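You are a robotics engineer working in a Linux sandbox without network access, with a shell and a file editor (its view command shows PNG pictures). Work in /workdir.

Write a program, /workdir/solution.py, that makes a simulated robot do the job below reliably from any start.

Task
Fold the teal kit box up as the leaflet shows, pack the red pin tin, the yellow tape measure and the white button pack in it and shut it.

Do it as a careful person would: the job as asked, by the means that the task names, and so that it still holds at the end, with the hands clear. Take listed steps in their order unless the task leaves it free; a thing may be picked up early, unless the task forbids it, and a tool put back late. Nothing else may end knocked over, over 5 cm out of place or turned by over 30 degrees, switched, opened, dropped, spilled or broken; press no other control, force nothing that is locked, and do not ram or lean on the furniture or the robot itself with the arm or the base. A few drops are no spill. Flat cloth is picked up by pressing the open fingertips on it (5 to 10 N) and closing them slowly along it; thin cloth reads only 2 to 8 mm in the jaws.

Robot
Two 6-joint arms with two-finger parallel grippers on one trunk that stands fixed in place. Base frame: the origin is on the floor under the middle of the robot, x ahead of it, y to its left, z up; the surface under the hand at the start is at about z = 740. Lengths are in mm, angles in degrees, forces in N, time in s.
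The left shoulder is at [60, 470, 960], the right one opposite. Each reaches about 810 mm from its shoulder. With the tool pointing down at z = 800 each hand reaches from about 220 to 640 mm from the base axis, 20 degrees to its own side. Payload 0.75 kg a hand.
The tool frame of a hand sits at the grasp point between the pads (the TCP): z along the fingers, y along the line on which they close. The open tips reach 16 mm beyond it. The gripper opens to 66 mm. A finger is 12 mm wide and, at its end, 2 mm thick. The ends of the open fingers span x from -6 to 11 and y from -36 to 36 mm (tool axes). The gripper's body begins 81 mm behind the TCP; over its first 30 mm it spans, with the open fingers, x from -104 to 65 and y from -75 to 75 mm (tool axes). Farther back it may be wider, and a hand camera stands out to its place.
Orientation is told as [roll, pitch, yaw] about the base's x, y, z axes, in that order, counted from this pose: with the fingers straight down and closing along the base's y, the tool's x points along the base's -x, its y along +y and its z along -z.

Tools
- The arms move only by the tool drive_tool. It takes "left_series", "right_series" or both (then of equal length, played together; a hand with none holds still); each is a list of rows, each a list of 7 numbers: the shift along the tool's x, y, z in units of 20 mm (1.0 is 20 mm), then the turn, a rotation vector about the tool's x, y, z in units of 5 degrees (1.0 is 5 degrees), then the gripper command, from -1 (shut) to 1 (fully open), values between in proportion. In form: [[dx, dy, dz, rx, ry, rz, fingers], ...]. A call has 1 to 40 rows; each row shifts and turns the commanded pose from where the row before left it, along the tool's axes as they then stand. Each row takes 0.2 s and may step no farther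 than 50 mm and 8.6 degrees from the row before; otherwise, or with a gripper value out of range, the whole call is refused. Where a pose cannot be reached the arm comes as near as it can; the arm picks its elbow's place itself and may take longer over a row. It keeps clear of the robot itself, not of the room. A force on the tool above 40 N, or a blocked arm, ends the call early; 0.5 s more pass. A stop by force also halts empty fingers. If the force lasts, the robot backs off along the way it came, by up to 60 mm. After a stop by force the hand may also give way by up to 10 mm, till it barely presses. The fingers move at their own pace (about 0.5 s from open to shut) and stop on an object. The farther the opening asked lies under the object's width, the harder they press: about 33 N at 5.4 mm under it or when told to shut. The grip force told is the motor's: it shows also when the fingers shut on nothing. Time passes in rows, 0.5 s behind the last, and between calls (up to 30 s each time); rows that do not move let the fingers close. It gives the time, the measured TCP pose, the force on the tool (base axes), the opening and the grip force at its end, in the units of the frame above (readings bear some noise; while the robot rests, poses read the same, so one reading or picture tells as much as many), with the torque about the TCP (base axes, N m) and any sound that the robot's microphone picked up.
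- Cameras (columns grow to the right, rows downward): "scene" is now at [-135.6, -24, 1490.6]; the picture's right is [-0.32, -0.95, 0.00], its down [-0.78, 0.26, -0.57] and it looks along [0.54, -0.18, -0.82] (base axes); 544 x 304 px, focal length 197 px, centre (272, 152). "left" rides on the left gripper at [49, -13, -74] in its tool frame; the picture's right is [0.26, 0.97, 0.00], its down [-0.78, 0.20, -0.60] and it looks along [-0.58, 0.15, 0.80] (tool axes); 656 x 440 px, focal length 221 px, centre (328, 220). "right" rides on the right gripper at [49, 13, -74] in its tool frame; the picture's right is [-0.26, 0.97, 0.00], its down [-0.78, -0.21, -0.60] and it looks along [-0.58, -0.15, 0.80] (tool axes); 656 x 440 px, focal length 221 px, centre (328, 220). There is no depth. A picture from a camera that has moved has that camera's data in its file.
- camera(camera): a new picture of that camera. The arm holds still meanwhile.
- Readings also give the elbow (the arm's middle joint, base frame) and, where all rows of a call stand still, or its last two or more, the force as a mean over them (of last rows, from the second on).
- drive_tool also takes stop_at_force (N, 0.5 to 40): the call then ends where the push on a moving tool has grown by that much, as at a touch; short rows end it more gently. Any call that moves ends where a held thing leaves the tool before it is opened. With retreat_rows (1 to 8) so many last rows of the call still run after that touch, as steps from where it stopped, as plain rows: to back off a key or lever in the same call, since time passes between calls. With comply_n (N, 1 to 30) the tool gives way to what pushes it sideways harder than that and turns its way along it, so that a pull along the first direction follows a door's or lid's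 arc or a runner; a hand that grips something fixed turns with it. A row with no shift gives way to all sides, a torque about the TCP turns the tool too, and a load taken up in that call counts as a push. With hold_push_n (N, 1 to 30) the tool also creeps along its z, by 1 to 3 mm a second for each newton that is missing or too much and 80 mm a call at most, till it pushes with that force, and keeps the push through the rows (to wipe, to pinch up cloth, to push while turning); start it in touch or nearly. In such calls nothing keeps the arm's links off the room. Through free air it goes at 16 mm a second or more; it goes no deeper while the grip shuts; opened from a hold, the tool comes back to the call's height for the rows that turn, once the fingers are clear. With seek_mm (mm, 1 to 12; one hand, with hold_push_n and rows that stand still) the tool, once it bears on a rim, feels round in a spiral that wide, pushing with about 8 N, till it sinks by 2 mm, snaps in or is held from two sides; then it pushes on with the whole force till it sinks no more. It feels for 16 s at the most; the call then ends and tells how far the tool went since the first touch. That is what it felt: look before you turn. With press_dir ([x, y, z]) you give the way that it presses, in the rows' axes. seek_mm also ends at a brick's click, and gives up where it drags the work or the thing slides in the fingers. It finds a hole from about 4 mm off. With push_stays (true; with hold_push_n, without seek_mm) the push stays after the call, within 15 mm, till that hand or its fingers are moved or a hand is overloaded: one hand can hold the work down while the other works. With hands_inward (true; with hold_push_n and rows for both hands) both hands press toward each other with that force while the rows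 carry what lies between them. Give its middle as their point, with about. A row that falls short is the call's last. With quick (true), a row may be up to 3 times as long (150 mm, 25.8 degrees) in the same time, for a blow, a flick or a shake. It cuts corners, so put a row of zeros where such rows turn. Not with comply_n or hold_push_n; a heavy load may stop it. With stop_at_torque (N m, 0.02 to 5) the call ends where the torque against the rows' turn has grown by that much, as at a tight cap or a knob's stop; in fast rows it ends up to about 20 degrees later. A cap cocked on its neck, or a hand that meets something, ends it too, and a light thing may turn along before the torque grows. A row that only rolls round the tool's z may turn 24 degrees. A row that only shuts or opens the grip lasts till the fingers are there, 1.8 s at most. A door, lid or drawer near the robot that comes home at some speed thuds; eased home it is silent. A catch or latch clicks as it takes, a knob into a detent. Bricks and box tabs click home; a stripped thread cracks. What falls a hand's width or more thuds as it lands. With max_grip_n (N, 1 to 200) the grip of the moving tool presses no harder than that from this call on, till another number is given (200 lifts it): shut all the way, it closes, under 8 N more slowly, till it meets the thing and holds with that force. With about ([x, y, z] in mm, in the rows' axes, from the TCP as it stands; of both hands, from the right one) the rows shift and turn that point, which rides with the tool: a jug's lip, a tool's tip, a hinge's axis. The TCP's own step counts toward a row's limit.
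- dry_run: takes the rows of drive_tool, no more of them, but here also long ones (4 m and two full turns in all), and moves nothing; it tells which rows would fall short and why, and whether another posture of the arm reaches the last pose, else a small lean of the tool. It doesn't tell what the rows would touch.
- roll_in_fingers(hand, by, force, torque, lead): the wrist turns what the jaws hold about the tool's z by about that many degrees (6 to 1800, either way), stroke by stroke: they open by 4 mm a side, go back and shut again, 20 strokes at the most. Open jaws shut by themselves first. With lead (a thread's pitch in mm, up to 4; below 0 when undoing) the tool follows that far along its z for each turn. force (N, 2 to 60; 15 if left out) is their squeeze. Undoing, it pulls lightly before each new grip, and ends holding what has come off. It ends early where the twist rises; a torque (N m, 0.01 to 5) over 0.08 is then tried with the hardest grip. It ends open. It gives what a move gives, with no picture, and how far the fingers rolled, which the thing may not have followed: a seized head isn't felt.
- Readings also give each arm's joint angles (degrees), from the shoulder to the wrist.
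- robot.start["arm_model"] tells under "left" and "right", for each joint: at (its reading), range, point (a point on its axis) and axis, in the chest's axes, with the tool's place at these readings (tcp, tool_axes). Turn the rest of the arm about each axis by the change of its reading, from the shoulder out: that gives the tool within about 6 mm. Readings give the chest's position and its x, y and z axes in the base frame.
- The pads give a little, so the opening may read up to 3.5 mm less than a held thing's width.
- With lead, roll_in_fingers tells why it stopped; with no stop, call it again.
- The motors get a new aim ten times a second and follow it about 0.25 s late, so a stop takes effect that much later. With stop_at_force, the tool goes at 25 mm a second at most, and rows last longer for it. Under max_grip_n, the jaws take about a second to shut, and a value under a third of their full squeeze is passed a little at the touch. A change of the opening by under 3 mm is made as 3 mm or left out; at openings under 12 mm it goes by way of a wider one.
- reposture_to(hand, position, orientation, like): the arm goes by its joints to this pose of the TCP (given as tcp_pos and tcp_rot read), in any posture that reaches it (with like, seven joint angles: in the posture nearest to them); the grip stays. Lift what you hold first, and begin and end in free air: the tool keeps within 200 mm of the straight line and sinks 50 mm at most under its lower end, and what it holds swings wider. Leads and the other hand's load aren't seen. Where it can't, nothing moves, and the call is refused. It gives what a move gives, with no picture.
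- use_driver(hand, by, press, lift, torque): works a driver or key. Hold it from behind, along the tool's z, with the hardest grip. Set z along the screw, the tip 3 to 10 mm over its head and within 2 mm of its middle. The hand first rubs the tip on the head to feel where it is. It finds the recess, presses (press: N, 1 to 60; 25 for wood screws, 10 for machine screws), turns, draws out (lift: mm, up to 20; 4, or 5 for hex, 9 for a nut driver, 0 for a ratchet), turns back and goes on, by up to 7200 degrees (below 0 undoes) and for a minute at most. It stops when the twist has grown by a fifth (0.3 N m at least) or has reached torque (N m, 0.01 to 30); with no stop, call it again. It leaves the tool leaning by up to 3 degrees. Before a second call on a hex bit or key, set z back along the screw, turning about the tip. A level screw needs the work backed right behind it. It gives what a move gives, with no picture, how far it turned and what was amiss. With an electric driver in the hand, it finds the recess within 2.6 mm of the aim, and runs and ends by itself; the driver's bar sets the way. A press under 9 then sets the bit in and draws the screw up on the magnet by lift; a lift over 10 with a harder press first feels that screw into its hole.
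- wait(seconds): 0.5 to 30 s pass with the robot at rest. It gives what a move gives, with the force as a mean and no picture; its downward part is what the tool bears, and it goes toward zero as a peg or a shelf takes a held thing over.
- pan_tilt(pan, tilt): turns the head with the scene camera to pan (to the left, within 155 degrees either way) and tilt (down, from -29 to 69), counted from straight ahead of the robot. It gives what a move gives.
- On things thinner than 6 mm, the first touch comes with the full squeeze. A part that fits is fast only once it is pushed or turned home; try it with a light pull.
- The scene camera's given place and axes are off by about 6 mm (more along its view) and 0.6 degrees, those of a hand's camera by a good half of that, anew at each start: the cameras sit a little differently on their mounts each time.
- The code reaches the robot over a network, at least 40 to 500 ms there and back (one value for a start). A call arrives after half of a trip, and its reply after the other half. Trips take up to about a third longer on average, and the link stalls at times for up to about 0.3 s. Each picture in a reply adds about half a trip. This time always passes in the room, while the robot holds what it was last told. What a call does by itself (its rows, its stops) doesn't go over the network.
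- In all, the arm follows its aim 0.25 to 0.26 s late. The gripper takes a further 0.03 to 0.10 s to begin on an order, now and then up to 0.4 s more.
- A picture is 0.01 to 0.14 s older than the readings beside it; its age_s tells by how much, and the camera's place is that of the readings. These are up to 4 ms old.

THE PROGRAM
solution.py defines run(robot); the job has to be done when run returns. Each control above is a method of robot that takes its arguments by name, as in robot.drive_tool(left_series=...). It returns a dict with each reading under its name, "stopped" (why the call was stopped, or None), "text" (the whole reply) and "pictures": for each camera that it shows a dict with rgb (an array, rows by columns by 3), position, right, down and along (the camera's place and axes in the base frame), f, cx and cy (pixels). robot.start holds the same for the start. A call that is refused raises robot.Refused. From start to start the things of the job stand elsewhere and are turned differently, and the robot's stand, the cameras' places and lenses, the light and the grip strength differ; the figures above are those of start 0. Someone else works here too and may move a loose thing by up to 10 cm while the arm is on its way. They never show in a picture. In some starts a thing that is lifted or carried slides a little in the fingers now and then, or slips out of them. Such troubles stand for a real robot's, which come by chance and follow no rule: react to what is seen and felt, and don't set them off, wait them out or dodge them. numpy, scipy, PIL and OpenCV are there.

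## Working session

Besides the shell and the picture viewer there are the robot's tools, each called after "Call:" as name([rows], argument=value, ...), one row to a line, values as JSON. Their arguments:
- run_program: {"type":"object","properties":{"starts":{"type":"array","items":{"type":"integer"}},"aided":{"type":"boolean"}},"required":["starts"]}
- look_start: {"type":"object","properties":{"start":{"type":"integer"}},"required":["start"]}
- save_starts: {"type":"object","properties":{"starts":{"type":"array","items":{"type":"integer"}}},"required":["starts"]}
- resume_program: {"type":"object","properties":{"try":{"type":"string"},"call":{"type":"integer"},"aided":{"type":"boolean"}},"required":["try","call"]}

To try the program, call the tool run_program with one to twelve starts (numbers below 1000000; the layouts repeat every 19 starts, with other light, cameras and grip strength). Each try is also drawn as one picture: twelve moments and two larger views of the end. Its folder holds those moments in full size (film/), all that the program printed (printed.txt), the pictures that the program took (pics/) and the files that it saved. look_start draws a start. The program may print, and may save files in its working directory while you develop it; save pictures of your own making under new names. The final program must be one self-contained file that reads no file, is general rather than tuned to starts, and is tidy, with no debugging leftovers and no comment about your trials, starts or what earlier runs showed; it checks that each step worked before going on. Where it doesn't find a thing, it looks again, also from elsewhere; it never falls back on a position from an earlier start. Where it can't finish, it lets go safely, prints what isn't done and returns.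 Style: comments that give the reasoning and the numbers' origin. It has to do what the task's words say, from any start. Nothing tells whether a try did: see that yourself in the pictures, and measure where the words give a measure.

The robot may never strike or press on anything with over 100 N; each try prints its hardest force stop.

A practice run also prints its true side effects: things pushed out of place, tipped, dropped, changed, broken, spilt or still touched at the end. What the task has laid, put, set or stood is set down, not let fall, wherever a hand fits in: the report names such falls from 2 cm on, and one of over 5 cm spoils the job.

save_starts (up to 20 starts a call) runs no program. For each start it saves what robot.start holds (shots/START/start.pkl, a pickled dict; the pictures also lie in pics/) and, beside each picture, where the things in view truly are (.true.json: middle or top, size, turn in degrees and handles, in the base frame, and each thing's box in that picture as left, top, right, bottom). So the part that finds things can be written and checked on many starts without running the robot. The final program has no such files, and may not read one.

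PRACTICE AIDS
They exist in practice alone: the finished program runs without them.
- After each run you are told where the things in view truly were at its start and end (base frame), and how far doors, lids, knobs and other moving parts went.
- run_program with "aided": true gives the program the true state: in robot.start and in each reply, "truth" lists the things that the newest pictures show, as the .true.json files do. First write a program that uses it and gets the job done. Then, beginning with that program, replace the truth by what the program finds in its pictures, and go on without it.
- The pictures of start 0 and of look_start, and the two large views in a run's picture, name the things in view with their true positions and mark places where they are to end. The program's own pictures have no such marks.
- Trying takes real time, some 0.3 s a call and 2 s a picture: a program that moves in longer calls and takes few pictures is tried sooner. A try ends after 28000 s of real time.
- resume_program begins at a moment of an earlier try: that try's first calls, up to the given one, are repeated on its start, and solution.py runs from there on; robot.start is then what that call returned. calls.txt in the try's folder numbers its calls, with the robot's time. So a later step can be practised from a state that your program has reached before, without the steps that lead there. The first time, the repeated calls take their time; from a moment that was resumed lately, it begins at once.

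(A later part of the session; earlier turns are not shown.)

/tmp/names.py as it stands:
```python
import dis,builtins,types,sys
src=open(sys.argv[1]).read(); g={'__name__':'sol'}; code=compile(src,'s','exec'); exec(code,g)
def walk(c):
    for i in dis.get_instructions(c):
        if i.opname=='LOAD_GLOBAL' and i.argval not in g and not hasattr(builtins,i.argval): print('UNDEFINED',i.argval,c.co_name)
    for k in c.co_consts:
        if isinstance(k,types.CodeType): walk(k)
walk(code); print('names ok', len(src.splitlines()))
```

Call:
run_program(starts=[384,385,386,387,388,389,390,391,392,393,394,395], aided=false)

```text
start 384: the program ran to its end; ended at 1789 s after 896 calls; force stops 1, the hardest at 48 N; side effects: none; picture: runs/064_start384/film.png
truly, at the start (base frame, mm): teal kit box middle [300.0, 7.0, 741.0], turned 25.0 degrees; red pin tin middle [548.0, -260.0, 759.0], turned 88.0 degrees; teal kit box inside top [300.0, 9.0, 743.0], turned 25.0 degrees; yellow tape measure middle [458.0, -253.0, 758.0], turned 65.0 degrees; white button pack middle [369.0, -245.0, 759.0], turned 81.0 degrees; teal kit box right side middle [404.0, 56.0, 741.0], turned to -0.0 degrees (shut 90.0, open 0.0); teal kit box right back ear middle [360.0, 148.0, 741.0], turned to 0.0 degrees (shut 90.0, open 0.0); teal kit box back wall middle [256.0, 99.0, 741.0], turned to -0.0 degrees (shut 90.0, open 0.0); box leaflet middle [565.0, 112.0, 873.0], turned -87.0 degrees; teal kit box front wall middle [344.0, -85.0, 741.0], turned to -0.0 degrees (shut 90.0, open 0.0); teal kit box right front ear middle [448.0, -36.0, 741.0], turned to -0.0 degrees (shut 90.0, open 0.0); teal kit box wall top middle [357.0, -111.0, 741.0], turned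 to -0.0 degrees (shut 90.0, open 0.0); teal kit box left side middle [197.0, -42.0, 741.0], turned to 0.0 degrees (shut 90.0, open 0.0); teal kit box inner wall middle [369.0, -137.0, 741.0], turned to -0.0 degrees (shut 90.0, open 0.0); teal kit box lid middle [215.0, 187.0, 741.0], turned to -0.0 degrees (shut 90.0, open 0.0); teal kit box right lid wing middle [307.0, 235.0, 741.0], turned to 0.0 degrees (shut 90.0, open 0.0)
truly, at the end (base frame, mm): teal kit box wall top middle [327.0, 30.0, 792.0], turned to 94.7 degrees (shut 90.0, open 0.0); teal kit box back wall middle [342.0, 180.0, 767.0], turned to 87.7 degrees (shut 90.0, open 0.0); teal kit box front wall middle [327.0, 26.0, 767.0], turned to 89.5 degrees (shut 90.0, open 0.0); teal kit box lid flap middle [328.0, 38.0, 765.0], turned to 84.9 degrees (shut 90.0, open 0.0); teal kit box lid middle [335.0, 110.0, 789.0], turned to 94.8 degrees (shut 90.0, open 0.0); teal kit box right side middle [423.0, 94.0, 767.0], turned to 89.8 degrees (shut 90.0, open 0.0); teal kit box left side middle [246.0, 112.0, 767.0], turned to 90.5 degrees (shut 90.0, open 0.0); notions board middle [458.0, -252.0, 744.0], turned 85.0 degrees; box leaflet middle [574.0, 106.0, 873.0], turned -89.0 degrees
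truly, parts that move: teal kit box right side turns from 90 (shut) to 0 (open) degrees: -0 at the start, -0 to 150.5 on the way, 89.8 at the end; teal kit box right back ear turns from 90 (shut) to 0 (open) degrees: 0 at the start, -35.4 to 172 on the way, 89.5 at the end; teal kit box back wall turns from 90 (shut) to 0 (open) degrees: -0 at the start, -1.1 to 90.6 on the way, 87.7 at the end; teal kit box front wall turns from 90 (shut) to 0 (open) degrees: -0 at the start, -0 to 90.7 on the way, 89.5 at the end; teal kit box right front ear turns from 90 (shut) to 0 (open) degrees: -0 at the start, -35.2 to 159.9 on the way, 89.6 at the end; teal kit box wall top turns from 90 (shut) to 0 (open) degrees: -0 at the start, -0 to 117.3 on the way, 94.7 at the end; teal kit box left side turns from 90 (shut) to 0 (open) degrees: 0 at the start, 0 to 160.6 on the way, 90.5 at the end; teal kit box inner wall turns from 90 (shut) to 0 (open) degrees: -0 at the start, -0 to 109 on the way, 84.5 at the end
Stopped, since the time is up. Not done: shutting the lid.

start 385: the program ran to its end; ended at 1353 s after 740 calls; force stops 1, the hardest at 46 N; side effects: none; picture: runs/064_start385/film.png
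truly, at the start (base frame, mm): teal kit box middle [403.0, 144.0, 741.0], turned -7.0 degrees; red pin tin middle [632.0, -188.0, 759.0], turned 81.0 degrees; teal kit box inside top [403.0, 146.0, 743.0], turned -7.0 degrees; yellow tape measure middle [544.0, -170.0, 758.0], turned 58.0 degrees; white button pack middle [456.0, -151.0, 759.0], turned 74.0 degrees; teal kit box left side middle [289.0, 159.0, 741.0], turned to 0.0 degrees (shut 90.0, open 0.0); teal kit box left front ear middle [276.0, 57.0, 741.0], turned to -0.0 degrees (shut 90.0, open 0.0); teal kit box front wall middle [390.0, 42.0, 741.0], turned to -0.0 degrees (shut 90.0, open 0.0); teal kit box wall top middle [386.0, 14.0, 741.0], turned to -0.0 degrees (shut 90.0, open 0.0); teal kit box left back ear middle [302.0, 260.0, 741.0], turned to 0.0 degrees (shut 90.0, open 0.0); teal kit box back wall middle [416.0, 245.0, 741.0], turned to -0.0 degrees (shut 90.0, open 0.0); teal kit box inner wall middle [382.0, -14.0, 741.0], turned to -0.0 degrees (shut 90.0, open 0.0); teal kit box right side middle [517.0, 129.0, 741.0], turned to 0.0 degrees (shut 90.0, open 0.0); teal kit box right front ear middle [503.0, 27.0, 741.0], turned to -0.0 degrees (shut 90.0, open 0.0); teal kit box right back ear middle [529.0, 230.0, 741.0], turned to 0.0 degrees (shut 90.0, open 0.0); teal kit box left lid wing middle [326.0, 358.0, 741.0], turned to 0.0 degrees (shut 90.0, open 0.0)
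truly, at the end (base frame, mm): teal kit box inside top [370.0, 49.0, 743.0], turned -14.0 degrees; teal kit box back wall middle [388.0, 123.0, 767.0], turned to 87.6 degrees (shut 90.0, open 0.0); teal kit box wall top middle [353.0, -24.0, 792.0], turned to 93.9 degrees (shut 90.0, open 0.0); teal kit box front wall middle [352.0, -28.0, 767.0], turned to 89.5 degrees (shut 90.0, open 0.0); teal kit box inner wall middle [353.0, -21.0, 767.0], turned to 85.3 degrees (shut 90.0, open 0.0); teal kit box lid flap middle [355.0, -16.0, 767.0], turned to 85.6 degrees (shut 90.0, open 0.0); teal kit box lid middle [372.0, 54.0, 790.0], turned to 94.1 degrees (shut 90.0, open 0.0); teal kit box right side middle [457.0, 26.0, 767.0], turned to 89.8 degrees (shut 90.0, open 0.0); teal kit box left lid wing middle [289.0, 72.0, 771.0], turned to 89.7 degrees (shut 90.0, open 0.0); teal kit box left side middle [284.0, 68.0, 767.0], turned to 90.9 degrees (shut 90.0, open 0.0); notions board middle [546.0, -170.0, 744.0], turned 78.0 degrees; box leaflet middle [682.0, 160.0, 873.0], turned -90.0 degrees
truly, parts that move: teal kit box left side turns from 90 (shut) to 0 (open) degrees: 0 at the start, 0 to 160.7 on the way, 90.9 at the end; teal kit box left front ear turns from 90 (shut) to 0 (open) degrees: -0 at the start, -77.1 to 171.4 on the way, 89.6 at the end; teal kit box front wall turns from 90 (shut) to 0 (open) degrees: -0 at the start, -0 to 90.7 on the way, 89.5 at the end; teal kit box wall top turns from 90 (shut) to 0 (open) degrees: -0 at the start, -0 to 115.6 on the way, 93.9 at the end; teal kit box left back ear turns from 90 (shut) to 0 (open) degrees: 0 at the start, -77 to 172 on the way, 90 at the end; teal kit box back wall turns from 90 (shut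) to 0 (open) degrees: -0 at the start, -1.2 to 90.6 on the way, 87.6 at the end; teal kit box inner wall turns from 90 (shut) to 0 (open) degrees: -0 at the start, -0 to 108.1 on the way, 85.3 at the end; teal kit box right side turns from 90 (shut) to 0 (open) degrees: 0 at the start, 0 to 144 on the way, 89.8 at the end
The box is folded, packed and shut.

start 386: the program ran to its end; ended at 1474 s after 812 calls; force stops 0; side effects: none; picture: runs/064_start386/film.png
truly, at the start (base frame, mm): teal kit box middle [287.0, 42.0, 741.0], turned -18.0 degrees; red pin tin middle [482.0, -281.0, 759.0], turned 75.0 degrees; teal kit box inside top [288.0, 44.0, 743.0], turned -18.0 degrees; yellow tape measure middle [397.0, -252.0, 758.0], turned 52.0 degrees; white button pack middle [311.0, -224.0, 759.0], turned 68.0 degrees; teal kit box front wall middle [256.0, -55.0, 741.0], turned to -0.0 degrees (shut 90.0, open 0.0); teal kit box wall top middle [248.0, -83.0, 741.0], turned to -0.0 degrees (shut 90.0, open 0.0); teal kit box right side middle [396.0, 8.0, 741.0], turned to 0.0 degrees (shut 90.0, open 0.0); teal kit box inner wall middle [239.0, -110.0, 741.0], turned to -0.0 degrees (shut 90.0, open 0.0); teal kit box right front ear middle [365.0, -90.0, 741.0], turned to -0.0 degrees (shut 90.0, open 0.0); teal kit box left side middle [178.0, 77.0, 741.0], turned to 0.0 degrees (shut 90.0, open 0.0); teal kit box back wall middle [318.0, 140.0, 741.0], turned to -0.0 degrees (shut 90.0, open 0.0); teal kit box right back ear middle [427.0, 105.0, 741.0], turned to 0.0 degrees (shut 90.0, open 0.0); teal kit box left back ear middle [208.0, 174.0, 741.0], turned to 0.0 degrees (shut 90.0, open 0.0); teal kit box lid middle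 [347.0, 232.0, 741.0], turned to 0.0 degrees (shut 90.0, open 0.0); notions board middle [397.0, -252.0, 744.0], turned 72.0 degrees
truly, at the end (base frame, mm): teal kit box inside top [363.0, -45.0, 743.0], turned -8.0 degrees; teal kit box wall top middle [352.0, -120.0, 792.0], turned to 94.0 degrees (shut 90.0, open 0.0); notions board middle [397.0, -252.0, 744.0], turned 72.0 degrees; teal kit box back wall middle [373.0, 30.0, 767.0], turned to 87.7 degrees (shut 90.0, open 0.0); teal kit box front wall middle [352.0, -123.0, 767.0], turned to 89.5 degrees (shut 90.0, open 0.0); teal kit box inner wall middle [353.0, -116.0, 767.0], turned to 85.1 degrees (shut 90.0, open 0.0); teal kit box lid middle [363.0, -40.0, 789.0], turned to 94.8 degrees (shut 90.0, open 0.0); box leaflet middle [594.0, 105.0, 873.0], turned -97.0 degrees; teal kit box right lid wing middle [446.0, -54.0, 770.0], turned to 90.9 degrees (shut 90.0, open 0.0); teal kit box right side middle [451.0, -59.0, 767.0], turned to 89.8 degrees (shut 90.0, open 0.0); teal kit box left side middle [275.0, -35.0, 767.0], turned to 90.5 degrees (shut 90.0, open 0.0)
truly, parts that move: teal kit box front wall turns from 90 (shut) to 0 (open) degrees: -0 at the start, -0 to 94.1 on the way, 89.5 at the end; teal kit box wall top turns from 90 (shut) to 0 (open) degrees: -0 at the start, -0 to 112.9 on the way, 94 at the end; teal kit box right side turns from 90 (shut) to 0 (open) degrees: 0 at the start, 0 to 145.1 on the way, 89.8 at the end; teal kit box inner wall turns from 90 (shut) to 0 (open) degrees: -0 at the start, -4.1 to 108.5 on the way, 85.1 at the end; teal kit box right front ear turns from 90 (shut) to 0 (open) degrees: -0 at the start, -19.4 to 161.1 on the way, 89.6 at the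 end; teal kit box left side turns from 90 (shut) to 0 (open) degrees: 0 at the start, 0 to 160.6 on the way, 90.5 at the end; teal kit box back wall turns from 90 (shut) to 0 (open) degrees: -0 at the start, -1 to 90.6 on the way, 87.7 at the end; teal kit box right back ear turns from 90 (shut) to 0 (open) degrees: 0 at the start, -19.3 to 172 on the way, 89.6 at the end
The box is folded, packed and shut.

start 387: the program ran to its end; ended at 1811 s after 924 calls; force stops 6, the hardest at 64 N; side effects: none; picture: runs/064_start387/film.png
truly, at the start (base frame, mm): teal kit box middle [293.0, 81.0, 741.0], turned -5.0 degrees; red pin tin middle [333.0, -176.0, 759.0], turned -122.0 degrees; teal kit box inside top [293.0, 83.0, 743.0], turned -5.0 degrees; yellow tape measure middle [406.0, -228.0, 758.0], turned -145.0 degrees; white button pack middle [480.0, -280.0, 759.0], turned -129.0 degrees; teal kit box right side middle [407.0, 72.0, 741.0], turned to 0.0 degrees (shut 90.0, open 0.0); teal kit box right front ear middle [399.0, -31.0, 741.0], turned to -0.0 degrees (shut 90.0, open 0.0); teal kit box front wall middle [284.0, -21.0, 741.0], turned to -0.0 degrees (shut 90.0, open 0.0); teal kit box wall top middle [282.0, -49.0, 741.0], turned to -0.0 degrees (shut 90.0, open 0.0); teal kit box inner wall middle [280.0, -78.0, 741.0], turned to -0.0 degrees (shut 90.0, open 0.0); notions board middle [406.0, -228.0, 744.0], turned -125.0 degrees; teal kit box right back ear middle [416.0, 173.0, 741.0], turned to 0.0 degrees (shut 90.0, open 0.0); box leaflet middle [567.0, 159.0, 873.0], turned -87.0 degrees; teal kit box back wall middle [302.0, 183.0, 741.0], turned to -0.0 degrees (shut 90.0, open 0.0); teal kit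 box left side middle [179.0, 91.0, 741.0], turned to 0.0 degrees (shut 90.0, open 0.0); teal kit box left back ear middle [188.0, 192.0, 741.0], turned to 0.0 degrees (shut 90.0, open 0.0)
truly, at the end (base frame, mm): teal kit box wall top middle [321.0, -15.0, 792.0], turned to 94.0 degrees (shut 90.0, open 0.0); teal kit box back wall middle [333.0, 136.0, 767.0], turned to 87.7 degrees (shut 90.0, open 0.0); teal kit box front wall middle [321.0, -18.0, 767.0], turned to 89.5 degrees (shut 90.0, open 0.0); teal kit box lid middle [328.0, 65.0, 791.0], turned to 93.4 degrees (shut 90.0, open 0.0); teal kit box inner wall middle [321.0, -11.0, 767.0], turned to 85.2 degrees (shut 90.0, open 0.0); teal kit box lid flap middle [322.0, -7.0, 769.0], turned to 86.4 degrees (shut 90.0, open 0.0); notions board middle [407.0, -234.0, 744.0], turned -124.0 degrees; teal kit box right side middle [416.0, 51.0, 767.0], turned to 89.7 degrees (shut 90.0, open 0.0); teal kit box left side middle [239.0, 66.0, 767.0], turned to 91.2 degrees (shut 90.0, open 0.0); box leaflet middle [573.0, 155.0, 873.0], turned -89.0 degrees
truly, parts that move: teal kit box right side turns from 90 (shut) to 0 (open) degrees: 0 at the start, 0 to 143.9 on the way, 89.7 at the end; teal kit box right front ear turns from 90 (shut) to 0 (open) degrees: -0 at the start, -14.5 to 165.2 on the way, 89.6 at the end; teal kit box front wall turns from 90 (shut) to 0 (open) degrees: -0 at the start, -1.9 to 90.8 on the way, 89.5 at the end; teal kit box wall top turns from 90 (shut) to 0 (open) degrees: -0 at the start, -0 to 110.2 on the way, 94 at the end; teal kit box inner wall turns from 90 (shut) to 0 (open) degrees: -0 at the start, -0 to 108 on the way, 85.2 at the end; teal kit box right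 back ear turns from 90 (shut) to 0 (open) degrees: 0 at the start, -14.6 to 172 on the way, 90.6 at the end; teal kit box back wall turns from 90 (shut) to 0 (open) degrees: -0 at the start, -1.1 to 90.7 on the way, 87.7 at the end; teal kit box left side turns from 90 (shut) to 0 (open) degrees: 0 at the start, 0 to 159.8 on the way, 91.2 at the end
Stopped, since the time is up. Not done: shutting the lid.

start 388: the program ran to its end; ended at 1415 s after 809 calls; force stops 1, the hardest at 40 N; side effects: none; picture: runs/064_start388/film.png
truly, at the start (base frame, mm): teal kit box middle [341.0, 162.0, 741.0], turned -5.0 degrees; red pin tin middle [404.0, -143.0, 759.0], turned 151.0 degrees; teal kit box inside top [341.0, 163.0, 743.0], turned -5.0 degrees; yellow tape measure middle [357.0, -219.0, 758.0], turned 128.0 degrees; white button pack middle [310.0, -296.0, 759.0], turned 144.0 degrees; notions board middle [357.0, -219.0, 744.0], turned 148.0 degrees; teal kit box front wall middle [331.0, 60.0, 741.0], turned to -0.0 degrees (shut 90.0, open 0.0); teal kit box wall top middle [329.0, 31.0, 741.0], turned to -0.0 degrees (shut 90.0, open 0.0); teal kit box inner wall middle [326.0, 3.0, 741.0], turned to -0.0 degrees (shut 90.0, open 0.0); teal kit box right front ear middle [445.0, 49.0, 741.0], turned to -0.0 degrees (shut 90.0, open 0.0); teal kit box right side middle [455.0, 151.0, 741.0], turned to 0.0 degrees (shut 90.0, open 0.0); teal kit box left front ear middle [217.0, 70.0, 741.0], turned to -0.0 degrees (shut 90.0, open 0.0); teal kit box left side middle [226.0, 172.0, 741.0], turned to 0.0 degrees (shut 90.0, open 0.0); teal kit box back wall middle [350.0, 264.0, 741.0], turned to -0.0 degrees (shut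 90.0, open 0.0); teal kit box right back ear middle [464.0, 253.0, 741.0], turned to 0.0 degrees (shut 90.0, open 0.0); box leaflet middle [620.0, 153.0, 873.0], turned -91.0 degrees
truly, at the end (base frame, mm): teal kit box inside top [343.0, -14.0, 743.0], turned -12.0 degrees; teal kit box wall top middle [328.0, -88.0, 792.0], turned to 91.7 degrees (shut 90.0, open 0.0); teal kit box back wall middle [358.0, 60.0, 767.0], turned to 87.7 degrees (shut 90.0, open 0.0); notions board middle [349.0, -253.0, 744.0], turned 149.0 degrees; teal kit box front wall middle [328.0, -91.0, 767.0], turned to 89.5 degrees (shut 90.0, open 0.0); teal kit box inner wall middle [329.0, -84.0, 767.0], turned to 87.5 degrees (shut 90.0, open 0.0); teal kit box lid flap middle [330.0, -80.0, 768.0], turned to 86.1 degrees (shut 90.0, open 0.0); teal kit box lid middle [344.0, -9.0, 791.0], turned to 93.6 degrees (shut 90.0, open 0.0); teal kit box right side middle [430.0, -34.0, 767.0], turned to 90.8 degrees (shut 90.0, open 0.0); teal kit box left lid wing middle [261.0, 5.0, 771.0], turned to 90.0 degrees (shut 90.0, open 0.0); teal kit box left side middle [256.0, 2.0, 767.0], turned to 89.7 degrees (shut 90.0, open 0.0); box leaflet middle [620.0, 153.0, 873.0], turned -91.0 degrees
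truly, parts that move: teal kit box front wall turns from 90 (shut) to 0 (open) degrees: -0 at the start, -1.4 to 90.8 on the way, 89.5 at the end; teal kit box wall top turns from 90 (shut) to 0 (open) degrees: -0 at the start, -0.1 to 107.1 on the way, 91.7 at the end; teal kit box inner wall turns from 90 (shut) to 0 (open) degrees: -0 at the start, -0 to 109 on the way, 87.5 at the end; teal kit box right front ear turns from 90 (shut) to 0 (open) degrees: -0 at the start, -31.6 to 161.3 on the way, 89.6 at the end; teal kit box right side turns from 90 (shut) to 0 (open) degrees: 0 at the start, 0 to 148.9 on the way, 90.8 at the end; teal kit box left front ear turns from 90 (shut) to 0 (open) degrees: -0 at the start, -26.8 to 171.3 on the way, 89.6 at the end; teal kit box left side turns from 90 (shut) to 0 (open) degrees: 0 at the start, 0 to 148.4 on the way, 89.7 at the end; teal kit box back wall turns from 90 (shut) to 0 (open) degrees: -0 at the start, -1.1 to 90.6 on the way, 87.7 at the end
The box is folded, packed and shut.

start 389: the program ran to its end; ended at 1430 s after 784 calls; force stops 0; side effects: none; picture: runs/064_start389/film.png
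truly, at the start (base frame, mm): teal kit box middle [304.0, 22.0, 741.0], turned 27.0 degrees; red pin tin middle [278.0, -313.0, 759.0], turned -87.0 degrees; teal kit box inside top [303.0, 23.0, 743.0], turned 27.0 degrees; yellow tape measure middle [368.0, -312.0, 758.0], turned -110.0 degrees; white button pack middle [458.0, -311.0, 759.0], turned -94.0 degrees; teal kit box front wall middle [350.0, -69.0, 741.0], turned to -0.0 degrees (shut 90.0, open 0.0); teal kit box left side middle [202.0, -30.0, 741.0], turned to 0.0 degrees (shut 90.0, open 0.0); teal kit box wall top middle [364.0, -95.0, 741.0], turned to -0.0 degrees (shut 90.0, open 0.0); teal kit box left front ear middle [248.0, -122.0, 741.0], turned to -0.0 degrees (shut 90.0, open 0.0); teal kit box back wall middle [257.0, 113.0, 741.0], turned to -0.0 degrees (shut 90.0, open 0.0); teal kit box inner wall middle [376.0, -120.0, 741.0], turned to -0.0 degrees (shut 90.0, open 0.0); teal kit box right side middle [406.0, 74.0, 741.0], turned to -0.0 degrees (shut 90.0, open 0.0); teal kit box left back ear middle [156.0, 60.0, 741.0], turned to 0.0 degrees (shut 90.0, open 0.0); teal kit box right front ear middle [452.0, -17.0, 741.0], turned to -0.0 degrees (shut 90.0, open 0.0); teal kit box right back ear middle [360.0, 164.0, 741.0], turned to 0.0 degrees (shut 90.0, open 0.0); teal kit box lid middle [213.0, 199.0, 741.0], turned to -0.0 degrees (shut 90.0, open 0.0)
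truly, at the end (base frame, mm): teal kit box inside top [355.0, 112.0, 743.0], turned -10.0 degrees; teal kit box wall top middle [342.0, 38.0, 792.0], turned to 90.9 degrees (shut 90.0, open 0.0); teal kit box back wall middle [368.0, 187.0, 767.0], turned to 87.7 degrees (shut 90.0, open 0.0); teal kit box front wall middle [341.0, 35.0, 767.0], turned to 89.4 degrees (shut 90.0, open 0.0); teal kit box inner wall middle [343.0, 42.0, 767.0], turned to 88.3 degrees (shut 90.0, open 0.0); teal kit box lid middle [356.0, 118.0, 789.0], turned to 94.8 degrees (shut 90.0, open 0.0); teal kit box right side middle [442.0, 95.0, 767.0], turned to 89.7 degrees (shut 90.0, open 0.0); teal kit box left side middle [267.0, 126.0, 767.0], turned to 90.7 degrees (shut 90.0, open 0.0); notions board middle [364.0, -312.0, 744.0], turned -90.0 degrees; box leaflet middle [593.0, 37.0, 873.0], turned -86.0 degrees
truly, parts that move: teal kit box front wall turns from 90 (shut) to 0 (open) degrees: -0 at the start, -0 to 90.6 on the way, 89.4 at the end; teal kit box left side turns from 90 (shut) to 0 (open) degrees: 0 at the start, 0 to 160.4 on the way, 90.7 at the end; teal kit box wall top turns from 90 (shut) to 0 (open) degrees: -0 at the start, -0 to 110.9 on the way, 90.9 at the end; teal kit box left front ear turns from 90 (shut) to 0 (open) degrees: -0 at the start, -75.4 to 171.2 on the way, 89.6 at the end; teal kit box back wall turns from 90 (shut) to 0 (open) degrees: -0 at the start, -1.1 to 90.6 on the way, 87.7 at the end; teal kit box inner wall turns from 90 (shut) to 0 (open) degrees: -0 at the start, -0 to 103.9 on the way, 88.3 at the end; teal kit box right side turns from 90 (shut) to 0 (open) degrees: -0 at the start, -0 to 151.1 on the way, 89.7 at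 the end; teal kit box left back ear turns from 90 (shut) to 0 (open) degrees: 0 at the start, -75.3 to 172 on the way, 89.6 at the end
The box is folded, packed and shut.

start 390: the program ran to its end; ended at 1880 s after 797 calls; force stops 0; side effects: none; picture: runs/064_start390/film.png
truly, at the start (base frame, mm): teal kit box middle [273.0, 165.0, 741.0], turned -20.0 degrees; red pin tin middle [479.0, -141.0, 759.0], turned 123.0 degrees; teal kit box inside top [273.0, 167.0, 743.0], turned -20.0 degrees; yellow tape measure middle [402.0, -186.0, 758.0], turned 100.0 degrees; white button pack middle [324.0, -232.0, 759.0], turned 116.0 degrees; notions board middle [402.0, -186.0, 744.0], turned 120.0 degrees; teal kit box right side middle [380.0, 125.0, 741.0], turned to 0.0 degrees (shut 90.0, open 0.0); teal kit box right front ear middle [344.0, 29.0, 741.0], turned to -0.0 degrees (shut 90.0, open 0.0); teal kit box front wall middle [237.0, 69.0, 741.0], turned to -0.0 degrees (shut 90.0, open 0.0); box leaflet middle [577.0, 161.0, 873.0], turned -89.0 degrees; teal kit box wall top middle [227.0, 42.0, 741.0], turned to -0.0 degrees (shut 90.0, open 0.0); teal kit box right back ear middle [416.0, 220.0, 741.0], turned to 0.0 degrees (shut 90.0, open 0.0); teal kit box back wall middle [308.0, 261.0, 741.0], turned to -0.0 degrees (shut 90.0, open 0.0); teal kit box inner wall middle [217.0, 15.0, 741.0], turned to -0.0 degrees (shut 90.0, open 0.0); teal kit box left side middle [165.0, 205.0, 741.0], turned to -0.0 degrees (shut 90.0, open 0.0); teal kit box right lid wing middle [441.0, 318.0, 741.0], turned to 0.0 degrees (shut 90.0, open 0.0)
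truly, at the end (base frame, mm): teal kit box middle [402.0, 15.0, 741.0], turned -5.0 degrees; red pin tin middle [372.0, 46.0, 753.0], turned 86.0 degrees; teal kit box inside top [402.0, 17.0, 743.0], turned -5.0 degrees; yellow tape measure middle [376.0, -19.0, 752.0], turned 141.0 degrees; white button pack middle [437.0, 23.0, 753.0], turned -93.0 degrees; teal kit box wall top middle [396.0, -58.0, 792.0], turned to 90.7 degrees (shut 90.0, open 0.0); teal kit box right side middle [491.0, 8.0, 767.0], turned to 89.2 degrees (shut 90.0, open 0.0); teal kit box inner wall middle [396.0, -54.0, 767.0], turned to 88.5 degrees (shut 90.0, open 0.0); teal kit box right back ear middle [468.0, 81.0, 767.0], turned to 93.5 degrees (shut 90.0, open 0.0); teal kit box front wall middle [396.0, -62.0, 767.0], turned to 89.4 degrees (shut 90.0, open 0.0); teal kit box right lid wing middle [497.0, 158.0, 843.0], turned to 92.0 degrees (shut 90.0, open 0.0); teal kit box lid middle [415.0, 177.0, 828.0], turned to 10.2 degrees (shut 90.0, open 0.0); teal kit box back wall middle [410.0, 111.0, 758.0], turned to 39.2 degrees (shut 90.0, open 0.0); teal kit box left back ear middle [347.0, 91.0, 767.0], turned to 94.6 degrees (shut 90.0, open 0.0); teal kit box left side middle [313.0, 22.0, 767.0], turned to 89.9 degrees (shut 90.0, open 0.0); teal kit box left lid wing middle [330.0, 171.0, 843.0], turned to 91.9 degrees (shut 90.0, open 0.0)
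truly, parts that move: teal kit box right side turns from 90 (shut) to 0 (open) degrees: 0 at the start, 0 to 147.4 on the way, 89.2 at the end; teal kit box right front ear turns from 90 (shut) to 0 (open) degrees: -0 at the start, -28.8 to 164.9 on the way, 89.6 at the end; teal kit box front wall turns from 90 (shut) to 0 (open) degrees: -0 at the start, -1.3 to 90.7 on the way, 89.4 at the end; teal kit box wall top turns from 90 (shut) to 0 (open) degrees: -0 at the start, -0 to 107.8 on the way, 90.7 at the end; teal kit box right back ear turns from 90 (shut) to 0 (open) degrees: 0 at the start, -28.7 to 171.7 on the way, 93.5 at the end; teal kit box back wall turns from 90 (shut) to 0 (open) degrees: -0 at the start, -1 to 90.6 on the way, 39.2 at the end; teal kit box inner wall turns from 90 (shut) to 0 (open) degrees: -0 at the start, -0 to 108.4 on the way, 88.5 at the end; teal kit box left side turns from 90 (shut) to 0 (open) degrees: -0 at the start, -0 to 153.5 on the way, 89.9 at the end
Stopped, since the time is up. Not done: packing the white button pack, shutting the lid.

start 391: the program ran to its end; ended at 1495 s after 769 calls; force stops 0; side effects: none; picture: runs/064_start391/film.png
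truly, at the start (base frame, mm): teal kit box middle [454.0, 84.0, 741.0], turned 8.0 degrees; red pin tin middle [412.0, -199.0, 759.0], turned -107.0 degrees; teal kit box inside top [453.0, 86.0, 743.0], turned 8.0 degrees; yellow tape measure middle [497.0, -230.0, 758.0], turned -130.0 degrees; white button pack middle [581.0, -262.0, 759.0], turned -114.0 degrees; teal kit box left side middle [340.0, 69.0, 741.0], turned to 0.0 degrees (shut 90.0, open 0.0); teal kit box left back ear middle [327.0, 170.0, 741.0], turned to 0.0 degrees (shut 90.0, open 0.0); notions board middle [497.0, -230.0, 744.0], turned -110.0 degrees; teal kit box back wall middle [440.0, 185.0, 741.0], turned to -0.0 degrees (shut 90.0, open 0.0); teal kit box left front ear middle [354.0, -33.0, 741.0], turned to -0.0 degrees (shut 90.0, open 0.0); teal kit box left lid wing middle [324.0, 271.0, 741.0], turned to 0.0 degrees (shut 90.0, open 0.0); teal kit box front wall middle [467.0, -17.0, 741.0], turned to -0.0 degrees (shut 90.0, open 0.0); teal kit box lid middle [427.0, 281.0, 741.0], turned to 0.0 degrees (shut 90.0, open 0.0); teal kit box wall top middle [471.0, -46.0, 741.0], turned to -0.0 degrees (shut 90.0, open 0.0); teal kit box inner wall middle [475.0, -74.0, 741.0], turned to -0.0 degrees (shut 90.0, open 0.0); teal kit box right side middle [567.0, 99.0, 741.0], turned to 0.0 degrees (shut 90.0, open 0.0)
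truly, at the end (base frame, mm): teal kit box inside top [376.0, -20.0, 743.0], turned -13.0 degrees; teal kit box wall top middle [359.0, -94.0, 792.0], turned to 90.9 degrees (shut 90.0, open 0.0); teal kit box back wall middle [394.0, 54.0, 767.0], turned to 87.7 degrees (shut 90.0, open 0.0); teal kit box front wall middle [358.0, -97.0, 767.0], turned to 89.4 degrees (shut 90.0, open 0.0); teal kit box inner wall middle [360.0, -90.0, 767.0], turned to 88.3 degrees (shut 90.0, open 0.0); teal kit box lid middle [378.0, -15.0, 790.0], turned to 94.6 degrees (shut 90.0, open 0.0); notions board middle [497.0, -230.0, 744.0], turned -110.0 degrees; teal kit box right side middle [463.0, -42.0, 767.0], turned to 89.7 degrees (shut 90.0, open 0.0); teal kit box left side middle [290.0, -2.0, 767.0], turned to 91.4 degrees (shut 90.0, open 0.0); box leaflet middle [732.0, 119.0, 873.0], turned -89.0 degrees
truly, parts that move: teal kit box left side turns from 90 (shut) to 0 (open) degrees: 0 at the start, 0 to 160.9 on the way, 91.4 at the end; teal kit box left back ear turns from 90 (shut) to 0 (open) degrees: 0 at the start, -77.6 to 172 on the way, 89.9 at the end; teal kit box back wall turns from 90 (shut) to 0 (open) degrees: -0 at the start, -1.1 to 90.6 on the way, 87.7 at the end; teal kit box left front ear turns from 90 (shut) to 0 (open) degrees: -0 at the start, -77.7 to 172 on the way, 89.6 at the end; teal kit box left lid wing turns from 90 (shut) to 0 (open) degrees: 0 at the start, 0 to 164.3 on the way, 90 at the end; teal kit box front wall turns from 90 (shut) to 0 (open) degrees: -0 at the start, -0 to 90.8 on the way, 89.4 at the end; teal kit box lid turns from 90 (shut) to 0 (open) degrees: 0 at the start, -4.3 to 94.9 on the way, 94.6 at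 the end; teal kit box wall top turns from 90 (shut) to 0 (open) degrees: -0 at the start, -0 to 111.9 on the way, 90.9 at the end
The box is folded, packed and shut.

start 392: the program ran to its end; ended at 1491 s after 745 calls; force stops 0; side effects: none; picture: runs/064_start392/film.png
truly, at the start (base frame, mm): teal kit box middle [381.0, 90.0, 741.0], turned 17.0 degrees; red pin tin middle [402.0, -267.0, 759.0], turned -68.0 degrees; teal kit box inside top [381.0, 91.0, 743.0], turned 17.0 degrees; yellow tape measure middle [487.0, -237.0, 758.0], turned -91.0 degrees; white button pack middle [572.0, -207.0, 759.0], turned -75.0 degrees; notions board middle [487.0, -237.0, 744.0], turned -71.0 degrees; teal kit box left side middle [271.0, 57.0, 741.0], turned to 0.0 degrees (shut 90.0, open 0.0); teal kit box back wall middle [352.0, 188.0, 741.0], turned to -0.0 degrees (shut 90.0, open 0.0); teal kit box front wall middle [410.0, -8.0, 741.0], turned to -0.0 degrees (shut 90.0, open 0.0); teal kit box left back ear middle [242.0, 154.0, 741.0], turned to 0.0 degrees (shut 90.0, open 0.0); teal kit box left front ear middle [301.0, -42.0, 741.0], turned to -0.0 degrees (shut 90.0, open 0.0); teal kit box wall top middle [419.0, -36.0, 741.0], turned to -0.0 degrees (shut 90.0, open 0.0); teal kit box right side middle [491.0, 123.0, 741.0], turned to -0.0 degrees (shut 90.0, open 0.0); teal kit box inner wall middle [427.0, -63.0, 741.0], turned to -0.0 degrees (shut 90.0, open 0.0); teal kit box right back ear middle [461.0, 220.0, 741.0], turned to 0.0 degrees (shut 90.0, open 0.0); teal kit box right front ear middle [520.0, 24.0, 741.0], turned to -0.0 degrees (shut 90.0, open 0.0)
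truly, at the end (base frame, mm): teal kit box inside top [394.0, 61.0, 743.0], turned 1.0 degrees; teal kit box back wall middle [392.0, 137.0, 767.0], turned to 87.9 degrees (shut 90.0, open 0.0); teal kit box wall top middle [396.0, -14.0, 792.0], turned to 94.7 degrees (shut 90.0, open 0.0); teal kit box front wall middle [396.0, -17.0, 767.0], turned to 89.5 degrees (shut 90.0, open 0.0); teal kit box inner wall middle [396.0, -10.0, 767.0], turned to 84.5 degrees (shut 90.0, open 0.0); teal kit box lid flap middle [396.0, -6.0, 766.0], turned to 85.5 degrees (shut 90.0, open 0.0); teal kit box lid middle [394.0, 67.0, 790.0], turned to 94.3 degrees (shut 90.0, open 0.0); notions board middle [487.0, -237.0, 744.0], turned -71.0 degrees; teal kit box right side middle [483.0, 62.0, 767.0], turned to 90.0 degrees (shut 90.0, open 0.0); teal kit box left side middle [305.0, 58.0, 767.0], turned to 90.6 degrees (shut 90.0, open 0.0); box leaflet middle [677.0, 108.0, 873.0], turned -88.0 degrees
truly, parts that move: teal kit box left side turns from 90 (shut) to 0 (open) degrees: 0 at the start, 0 to 160.4 on the way, 90.6 at the end; teal kit box back wall turns from 90 (shut) to 0 (open) degrees: -0 at the start, -0.9 to 90.7 on the way, 87.9 at the end; teal kit box front wall turns from 90 (shut) to 0 (open) degrees: -0 at the start, -0 to 90.5 on the way, 89.5 at the end; teal kit box left back ear turns from 90 (shut) to 0 (open) degrees: 0 at the start, -75.6 to 172 on the way, 92.4 at the end; teal kit box left front ear turns from 90 (shut) to 0 (open) degrees: -0 at the start, -75.7 to 171.9 on the way, 89.6 at the end; teal kit box wall top turns from 90 (shut) to 0 (open) degrees: -0 at the start, -0 to 117.5 on the way, 94.7 at the end; teal kit box right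 side turns from 90 (shut) to 0 (open) degrees: -0 at the start, -0 to 156.3 on the way, 90 at the end; teal kit box inner wall turns from 90 (shut) to 0 (open) degrees: -0 at the start, -0 to 110 on the way, 84.5 at the end
The box is folded, packed and shut.

start 393: the program ran to its end; ended at 1461 s after 816 calls; force stops 0; side effects: none; picture: runs/064_start393/film.png
truly, at the start (base frame, mm): teal kit box middle [374.0, 157.0, 741.0], turned 1.0 degrees; red pin tin middle [496.0, -124.0, 759.0], turned 105.0 degrees; teal kit box inside top [374.0, 159.0, 743.0], turned 1.0 degrees; yellow tape measure middle [408.0, -142.0, 758.0], turned 82.0 degrees; white button pack middle [320.0, -161.0, 759.0], turned 98.0 degrees; notions board middle [408.0, -142.0, 744.0], turned 102.0 degrees; teal kit box inner wall middle [376.0, -3.0, 741.0], turned to -0.0 degrees (shut 90.0, open 0.0); teal kit box wall top middle [376.0, 26.0, 741.0], turned to -0.0 degrees (shut 90.0, open 0.0); teal kit box left side middle [259.0, 155.0, 741.0], turned to 0.0 degrees (shut 90.0, open 0.0); teal kit box front wall middle [376.0, 55.0, 741.0], turned to -0.0 degrees (shut 90.0, open 0.0); teal kit box left front ear middle [261.0, 52.0, 741.0], turned to -0.0 degrees (shut 90.0, open 0.0); teal kit box back wall middle [372.0, 259.0, 741.0], turned to -0.0 degrees (shut 90.0, open 0.0); teal kit box left back ear middle [258.0, 257.0, 741.0], turned to 0.0 degrees (shut 90.0, open 0.0); teal kit box right side middle [488.0, 159.0, 741.0], turned to 0.0 degrees (shut 90.0, open 0.0); teal kit box right front ear middle [490.0, 56.0, 741.0], turned to -0.0 degrees (shut 90.0, open 0.0); teal kit box right back ear middle [487.0, 260.0, 741.0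], turned to 0.0 degrees (shut 90.0, open 0.0)
truly, at the end (base frame, mm): teal kit box inside top [332.0, 11.0, 743.0], turned -15.0 degrees; teal kit box back wall middle [352.0, 84.0, 767.0], turned to 87.8 degrees (shut 90.0, open 0.0); teal kit box wall top middle [313.0, -62.0, 792.0], turned to 91.4 degrees (shut 90.0, open 0.0); teal kit box front wall middle [312.0, -65.0, 767.0], turned to 89.4 degrees (shut 90.0, open 0.0); teal kit box inner wall middle [314.0, -58.0, 767.0], turned to 87.8 degrees (shut 90.0, open 0.0); teal kit box lid flap middle [315.0, -54.0, 768.0], turned to 86.0 degrees (shut 90.0, open 0.0); teal kit box lid middle [334.0, 16.0, 791.0], turned to 93.8 degrees (shut 90.0, open 0.0); notions board middle [409.0, -148.0, 744.0], turned 102.0 degrees; teal kit box right side middle [418.0, -14.0, 767.0], turned to 89.7 degrees (shut 90.0, open 0.0); teal kit box left lid wing middle [252.0, 35.0, 771.0], turned to 90.5 degrees (shut 90.0, open 0.0); teal kit box left side middle [246.0, 32.0, 767.0], turned to 89.7 degrees (shut 90.0, open 0.0); box leaflet middle [630.0, 180.0, 873.0], turned -90.0 degrees
truly, parts that move: teal kit box inner wall turns from 90 (shut) to 0 (open) degrees: -0 at the start, -0 to 108 on the way, 87.8 at the end; teal kit box wall top turns from 90 (shut) to 0 (open) degrees: -0 at the start, -0 to 110.7 on the way, 91.4 at the end; teal kit box left side turns from 90 (shut) to 0 (open) degrees: 0 at the start, 0 to 153.8 on the way, 89.7 at the end; teal kit box front wall turns from 90 (shut) to 0 (open) degrees: -0 at the start, -1.8 to 90.7 on the way, 89.4 at the end; teal kit box left front ear turns from 90 (shut) to 0 (open) degrees: -0 at the start, -46.9 to 166.7 on the way, 89.6 at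 the end; teal kit box back wall turns from 90 (shut) to 0 (open) degrees: -0 at the start, -1.1 to 90.6 on the way, 87.8 at the end; teal kit box left back ear turns from 90 (shut) to 0 (open) degrees: 0 at the start, -38.6 to 172 on the way, 91 at the end; teal kit box right side turns from 90 (shut) to 0 (open) degrees: 0 at the start, 0 to 148.2 on the way, 89.7 at the end
The box is folded, packed and shut.

start 394: the program ran to its end; ended at 1483 s after 860 calls; force stops 0; side effects: none; picture: runs/064_start394/film.png
truly, at the start (base frame, mm): teal kit box middle [272.0, -2.0, 741.0], turned 3.0 degrees; red pin tin middle [528.0, -285.0, 759.0], turned 110.0 degrees; teal kit box inside top [272.0, -1.0, 743.0], turned 3.0 degrees; yellow tape measure middle [442.0, -311.0, 758.0], turned 87.0 degrees; white button pack middle [356.0, -338.0, 759.0], turned 103.0 degrees; teal kit box front wall middle [277.0, -104.0, 741.0], turned to -0.0 degrees (shut 90.0, open 0.0); teal kit box wall top middle [278.0, -133.0, 741.0], turned to -0.0 degrees (shut 90.0, open 0.0); teal kit box right side middle [386.0, 3.0, 741.0], turned to 0.0 degrees (shut 90.0, open 0.0); teal kit box inner wall middle [279.0, -162.0, 741.0], turned to -0.0 degrees (shut 90.0, open 0.0); teal kit box right front ear middle [391.0, -99.0, 741.0], turned to -0.0 degrees (shut 90.0, open 0.0); teal kit box left side middle [157.0, -8.0, 741.0], turned to 0.0 degrees (shut 90.0, open 0.0); teal kit box back wall middle [267.0, 100.0, 741.0], turned to -0.0 degrees (shut 90.0, open 0.0); teal kit box right back ear middle [381.0, 105.0, 741.0], turned to 0.0 degrees (shut 90.0, open 0.0); teal kit box left back ear middle [152.0, 94.0, 741.0], turned to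 0.0 degrees (shut 90.0, open 0.0); notions board middle [442.0, -311.0, 744.0], turned 107.0 degrees; teal kit box lid middle [262.0, 197.0, 741.0], turned to 0.0 degrees (shut 90.0, open 0.0)
truly, at the end (base frame, mm): teal kit box inside top [346.0, 71.0, 743.0], turned -13.0 degrees; teal kit box back wall middle [363.0, 145.0, 767.0], turned to 87.7 degrees (shut 90.0, open 0.0); teal kit box wall top middle [329.0, -3.0, 792.0], turned to 91.0 degrees (shut 90.0, open 0.0); teal kit box front wall middle [328.0, -6.0, 767.0], turned to 89.4 degrees (shut 90.0, open 0.0); teal kit box inner wall middle [330.0, 1.0, 767.0], turned to 88.2 degrees (shut 90.0, open 0.0); teal kit box lid flap middle [331.0, 5.0, 766.0], turned to 85.3 degrees (shut 90.0, open 0.0); teal kit box lid middle [347.0, 76.0, 790.0], turned to 94.5 degrees (shut 90.0, open 0.0); teal kit box right side middle [432.0, 49.0, 767.0], turned to 89.7 degrees (shut 90.0, open 0.0); teal kit box left side middle [259.0, 89.0, 767.0], turned to 91.0 degrees (shut 90.0, open 0.0); box leaflet middle [590.0, 81.0, 873.0], turned -92.0 degrees; notions board middle [442.0, -311.0, 744.0], turned 107.0 degrees
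truly, parts that move: teal kit box front wall turns from 90 (shut) to 0 (open) degrees: -0 at the start, -0 to 92.9 on the way, 89.4 at the end; teal kit box wall top turns from 90 (shut) to 0 (open) degrees: -0 at the start, -0 to 110.1 on the way, 91 at the end; teal kit box right side turns from 90 (shut) to 0 (open) degrees: 0 at the start, 0 to 144.2 on the way, 89.7 at the end; teal kit box inner wall turns from 90 (shut) to 0 (open) degrees: -0 at the start, -0 to 108.6 on the way, 88.2 at the end; teal kit box right front ear turns from 90 (shut) to 0 (open) degrees: -0 at the start, -15.8 to 159.7 on the way, 89.6 at the end; teal kit box left side turns from 90 (shut) to 0 (open) degrees: 0 at the start, 0 to 160.7 on the way, 91 at the end; teal kit box back wall turns from 90 (shut) to 0 (open) degrees: -0 at the start, -1 to 90.6 on the way, 87.7 at the end; teal kit box right back ear turns from 90 (shut) to 0 (open) degrees: 0 at the start, -15.9 to 172 on the way, 89.8 at the end
The box is folded, packed and shut.

start 395: the program ran to its end; ended at 1591 s after 927 calls; force stops 1, the hardest at 44 N; side effects: none; picture: runs/064_start395/film.png
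truly, at the start (base frame, mm): teal kit box middle [285.0, 55.0, 741.0], turned 11.0 degrees; red pin tin middle [458.0, -137.0, 759.0], turned -176.0 degrees; teal kit box inside top [285.0, 56.0, 743.0], turned 11.0 degrees; yellow tape measure middle [460.0, -227.0, 758.0], turned 161.0 degrees; white button pack middle [462.0, -317.0, 759.0], turned 177.0 degrees; teal kit box back wall middle [266.0, 155.0, 741.0], turned to -0.0 degrees (shut 90.0, open 0.0); teal kit box front wall middle [305.0, -46.0, 741.0], turned to -0.0 degrees (shut 90.0, open 0.0); teal kit box left side middle [173.0, 32.0, 741.0], turned to 0.0 degrees (shut 90.0, open 0.0); teal kit box right side middle [398.0, 77.0, 741.0], turned to 0.0 degrees (shut 90.0, open 0.0); teal kit box wall top middle [311.0, -74.0, 741.0], turned to -0.0 degrees (shut 90.0, open 0.0); teal kit box left back ear middle [153.0, 132.0, 741.0], turned to 0.0 degrees (shut 90.0, open 0.0); teal kit box right back ear middle [378.0, 176.0, 741.0], turned to 0.0 degrees (shut 90.0, open 0.0); notions board middle [460.0, -227.0, 744.0], turned -179.0 degrees; teal kit box left front ear middle [193.0, -68.0, 741.0], turned to -0.0 degrees (shut 90.0, open 0.0); teal kit box right front ear middle [417.0, -24.0, 741.0], turned to -0.0 degrees (shut 90.0, open 0.0); teal kit box inner wall middle [316.0, -102.0, 741.0], turned to -0.0 degrees (shut 90.0, open 0.0)
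truly, at the end (base frame, mm): teal kit box inside top [329.0, 22.0, 743.0], turned -10.0 degrees; teal kit box wall top middle [317.0, -52.0, 793.0], turned to 90.1 degrees (shut 90.0, open 0.0); teal kit box back wall middle [342.0, 97.0, 767.0], turned to 87.7 degrees (shut 90.0, open 0.0); teal kit box front wall middle [316.0, -55.0, 767.0], turned to 89.4 degrees (shut 90.0, open 0.0); teal kit box inner wall middle [317.0, -48.0, 767.0], turned to 89.1 degrees (shut 90.0, open 0.0); teal kit box lid flap middle [318.0, -44.0, 766.0], turned to 85.2 degrees (shut 90.0, open 0.0); teal kit box lid middle [330.0, 28.0, 790.0], turned to 94.5 degrees (shut 90.0, open 0.0); teal kit box right side middle [417.0, 6.0, 767.0], turned to 89.7 degrees (shut 90.0, open 0.0); teal kit box left side middle [242.0, 36.0, 767.0], turned to 91.0 degrees (shut 90.0, open 0.0); notions board middle [460.0, -228.0, 744.0], turned -179.0 degrees; box leaflet middle [593.0, 164.0, 873.0], turned -92.0 degrees
truly, parts that move: teal kit box back wall turns from 90 (shut) to 0 (open) degrees: -0 at the start, -1.1 to 90.6 on the way, 87.7 at the end; teal kit box front wall turns from 90 (shut) to 0 (open) degrees: -0 at the start, -0.6 to 90.8 on the way, 89.4 at the end; teal kit box left side turns from 90 (shut) to 0 (open) degrees: 0 at the start, 0 to 160.7 on the way, 91 at the end; teal kit box right side turns from 90 (shut) to 0 (open) degrees: 0 at the start, 0 to 144.3 on the way, 89.7 at the end; teal kit box wall top turns from 90 (shut) to 0 (open) degrees: -0 at the start, -0 to 110.4 on the way, 90.1 at the end; teal kit box left back ear turns from 90 (shut) to 0 (open) degrees: 0 at the start, -77.4 to 172 on the way, 90 at the end; teal kit box right back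 ear turns from 90 (shut) to 0 (open) degrees: 0 at the start, -15.9 to 171 on the way, 89.5 at the end; teal kit box left front ear turns from 90 (shut) to 0 (open) degrees: -0 at the start, -77.5 to 172 on the way, 89.6 at the end
The box is folded, packed and shut.
```

```bash
cd /workdir; cp solution.py dev/old/solution_064.py; cp dev/final_solution.py solution.py; python3 /tmp/names.py solution.py; ls runs/064_start390 runs/064_start390/film; ls runs/064_start390/pics | wc -l; tail -5 runs/064_start390/calls.txt | cut -c1-200
```

```text
names ok 2683
runs/064_start390:
calls.txt
film
film.png
pics
printed.txt
solution.py

runs/064_start390/film:
00_0s.png
01_255s.png
02_591s.png
03_917s.png
04_1126s.png
05_1261s.png
06_1379s.png
07_1485s.png
08_1583s.png
09_1661s.png
10_1781s.png
11_1880s.png
406
793 1871.0 s drive_tool
794 1873.5 s drive_tool
795 1875.3 s drive_tool
796 1877.8 s drive_tool
797 1879.5 s drive_tool
```

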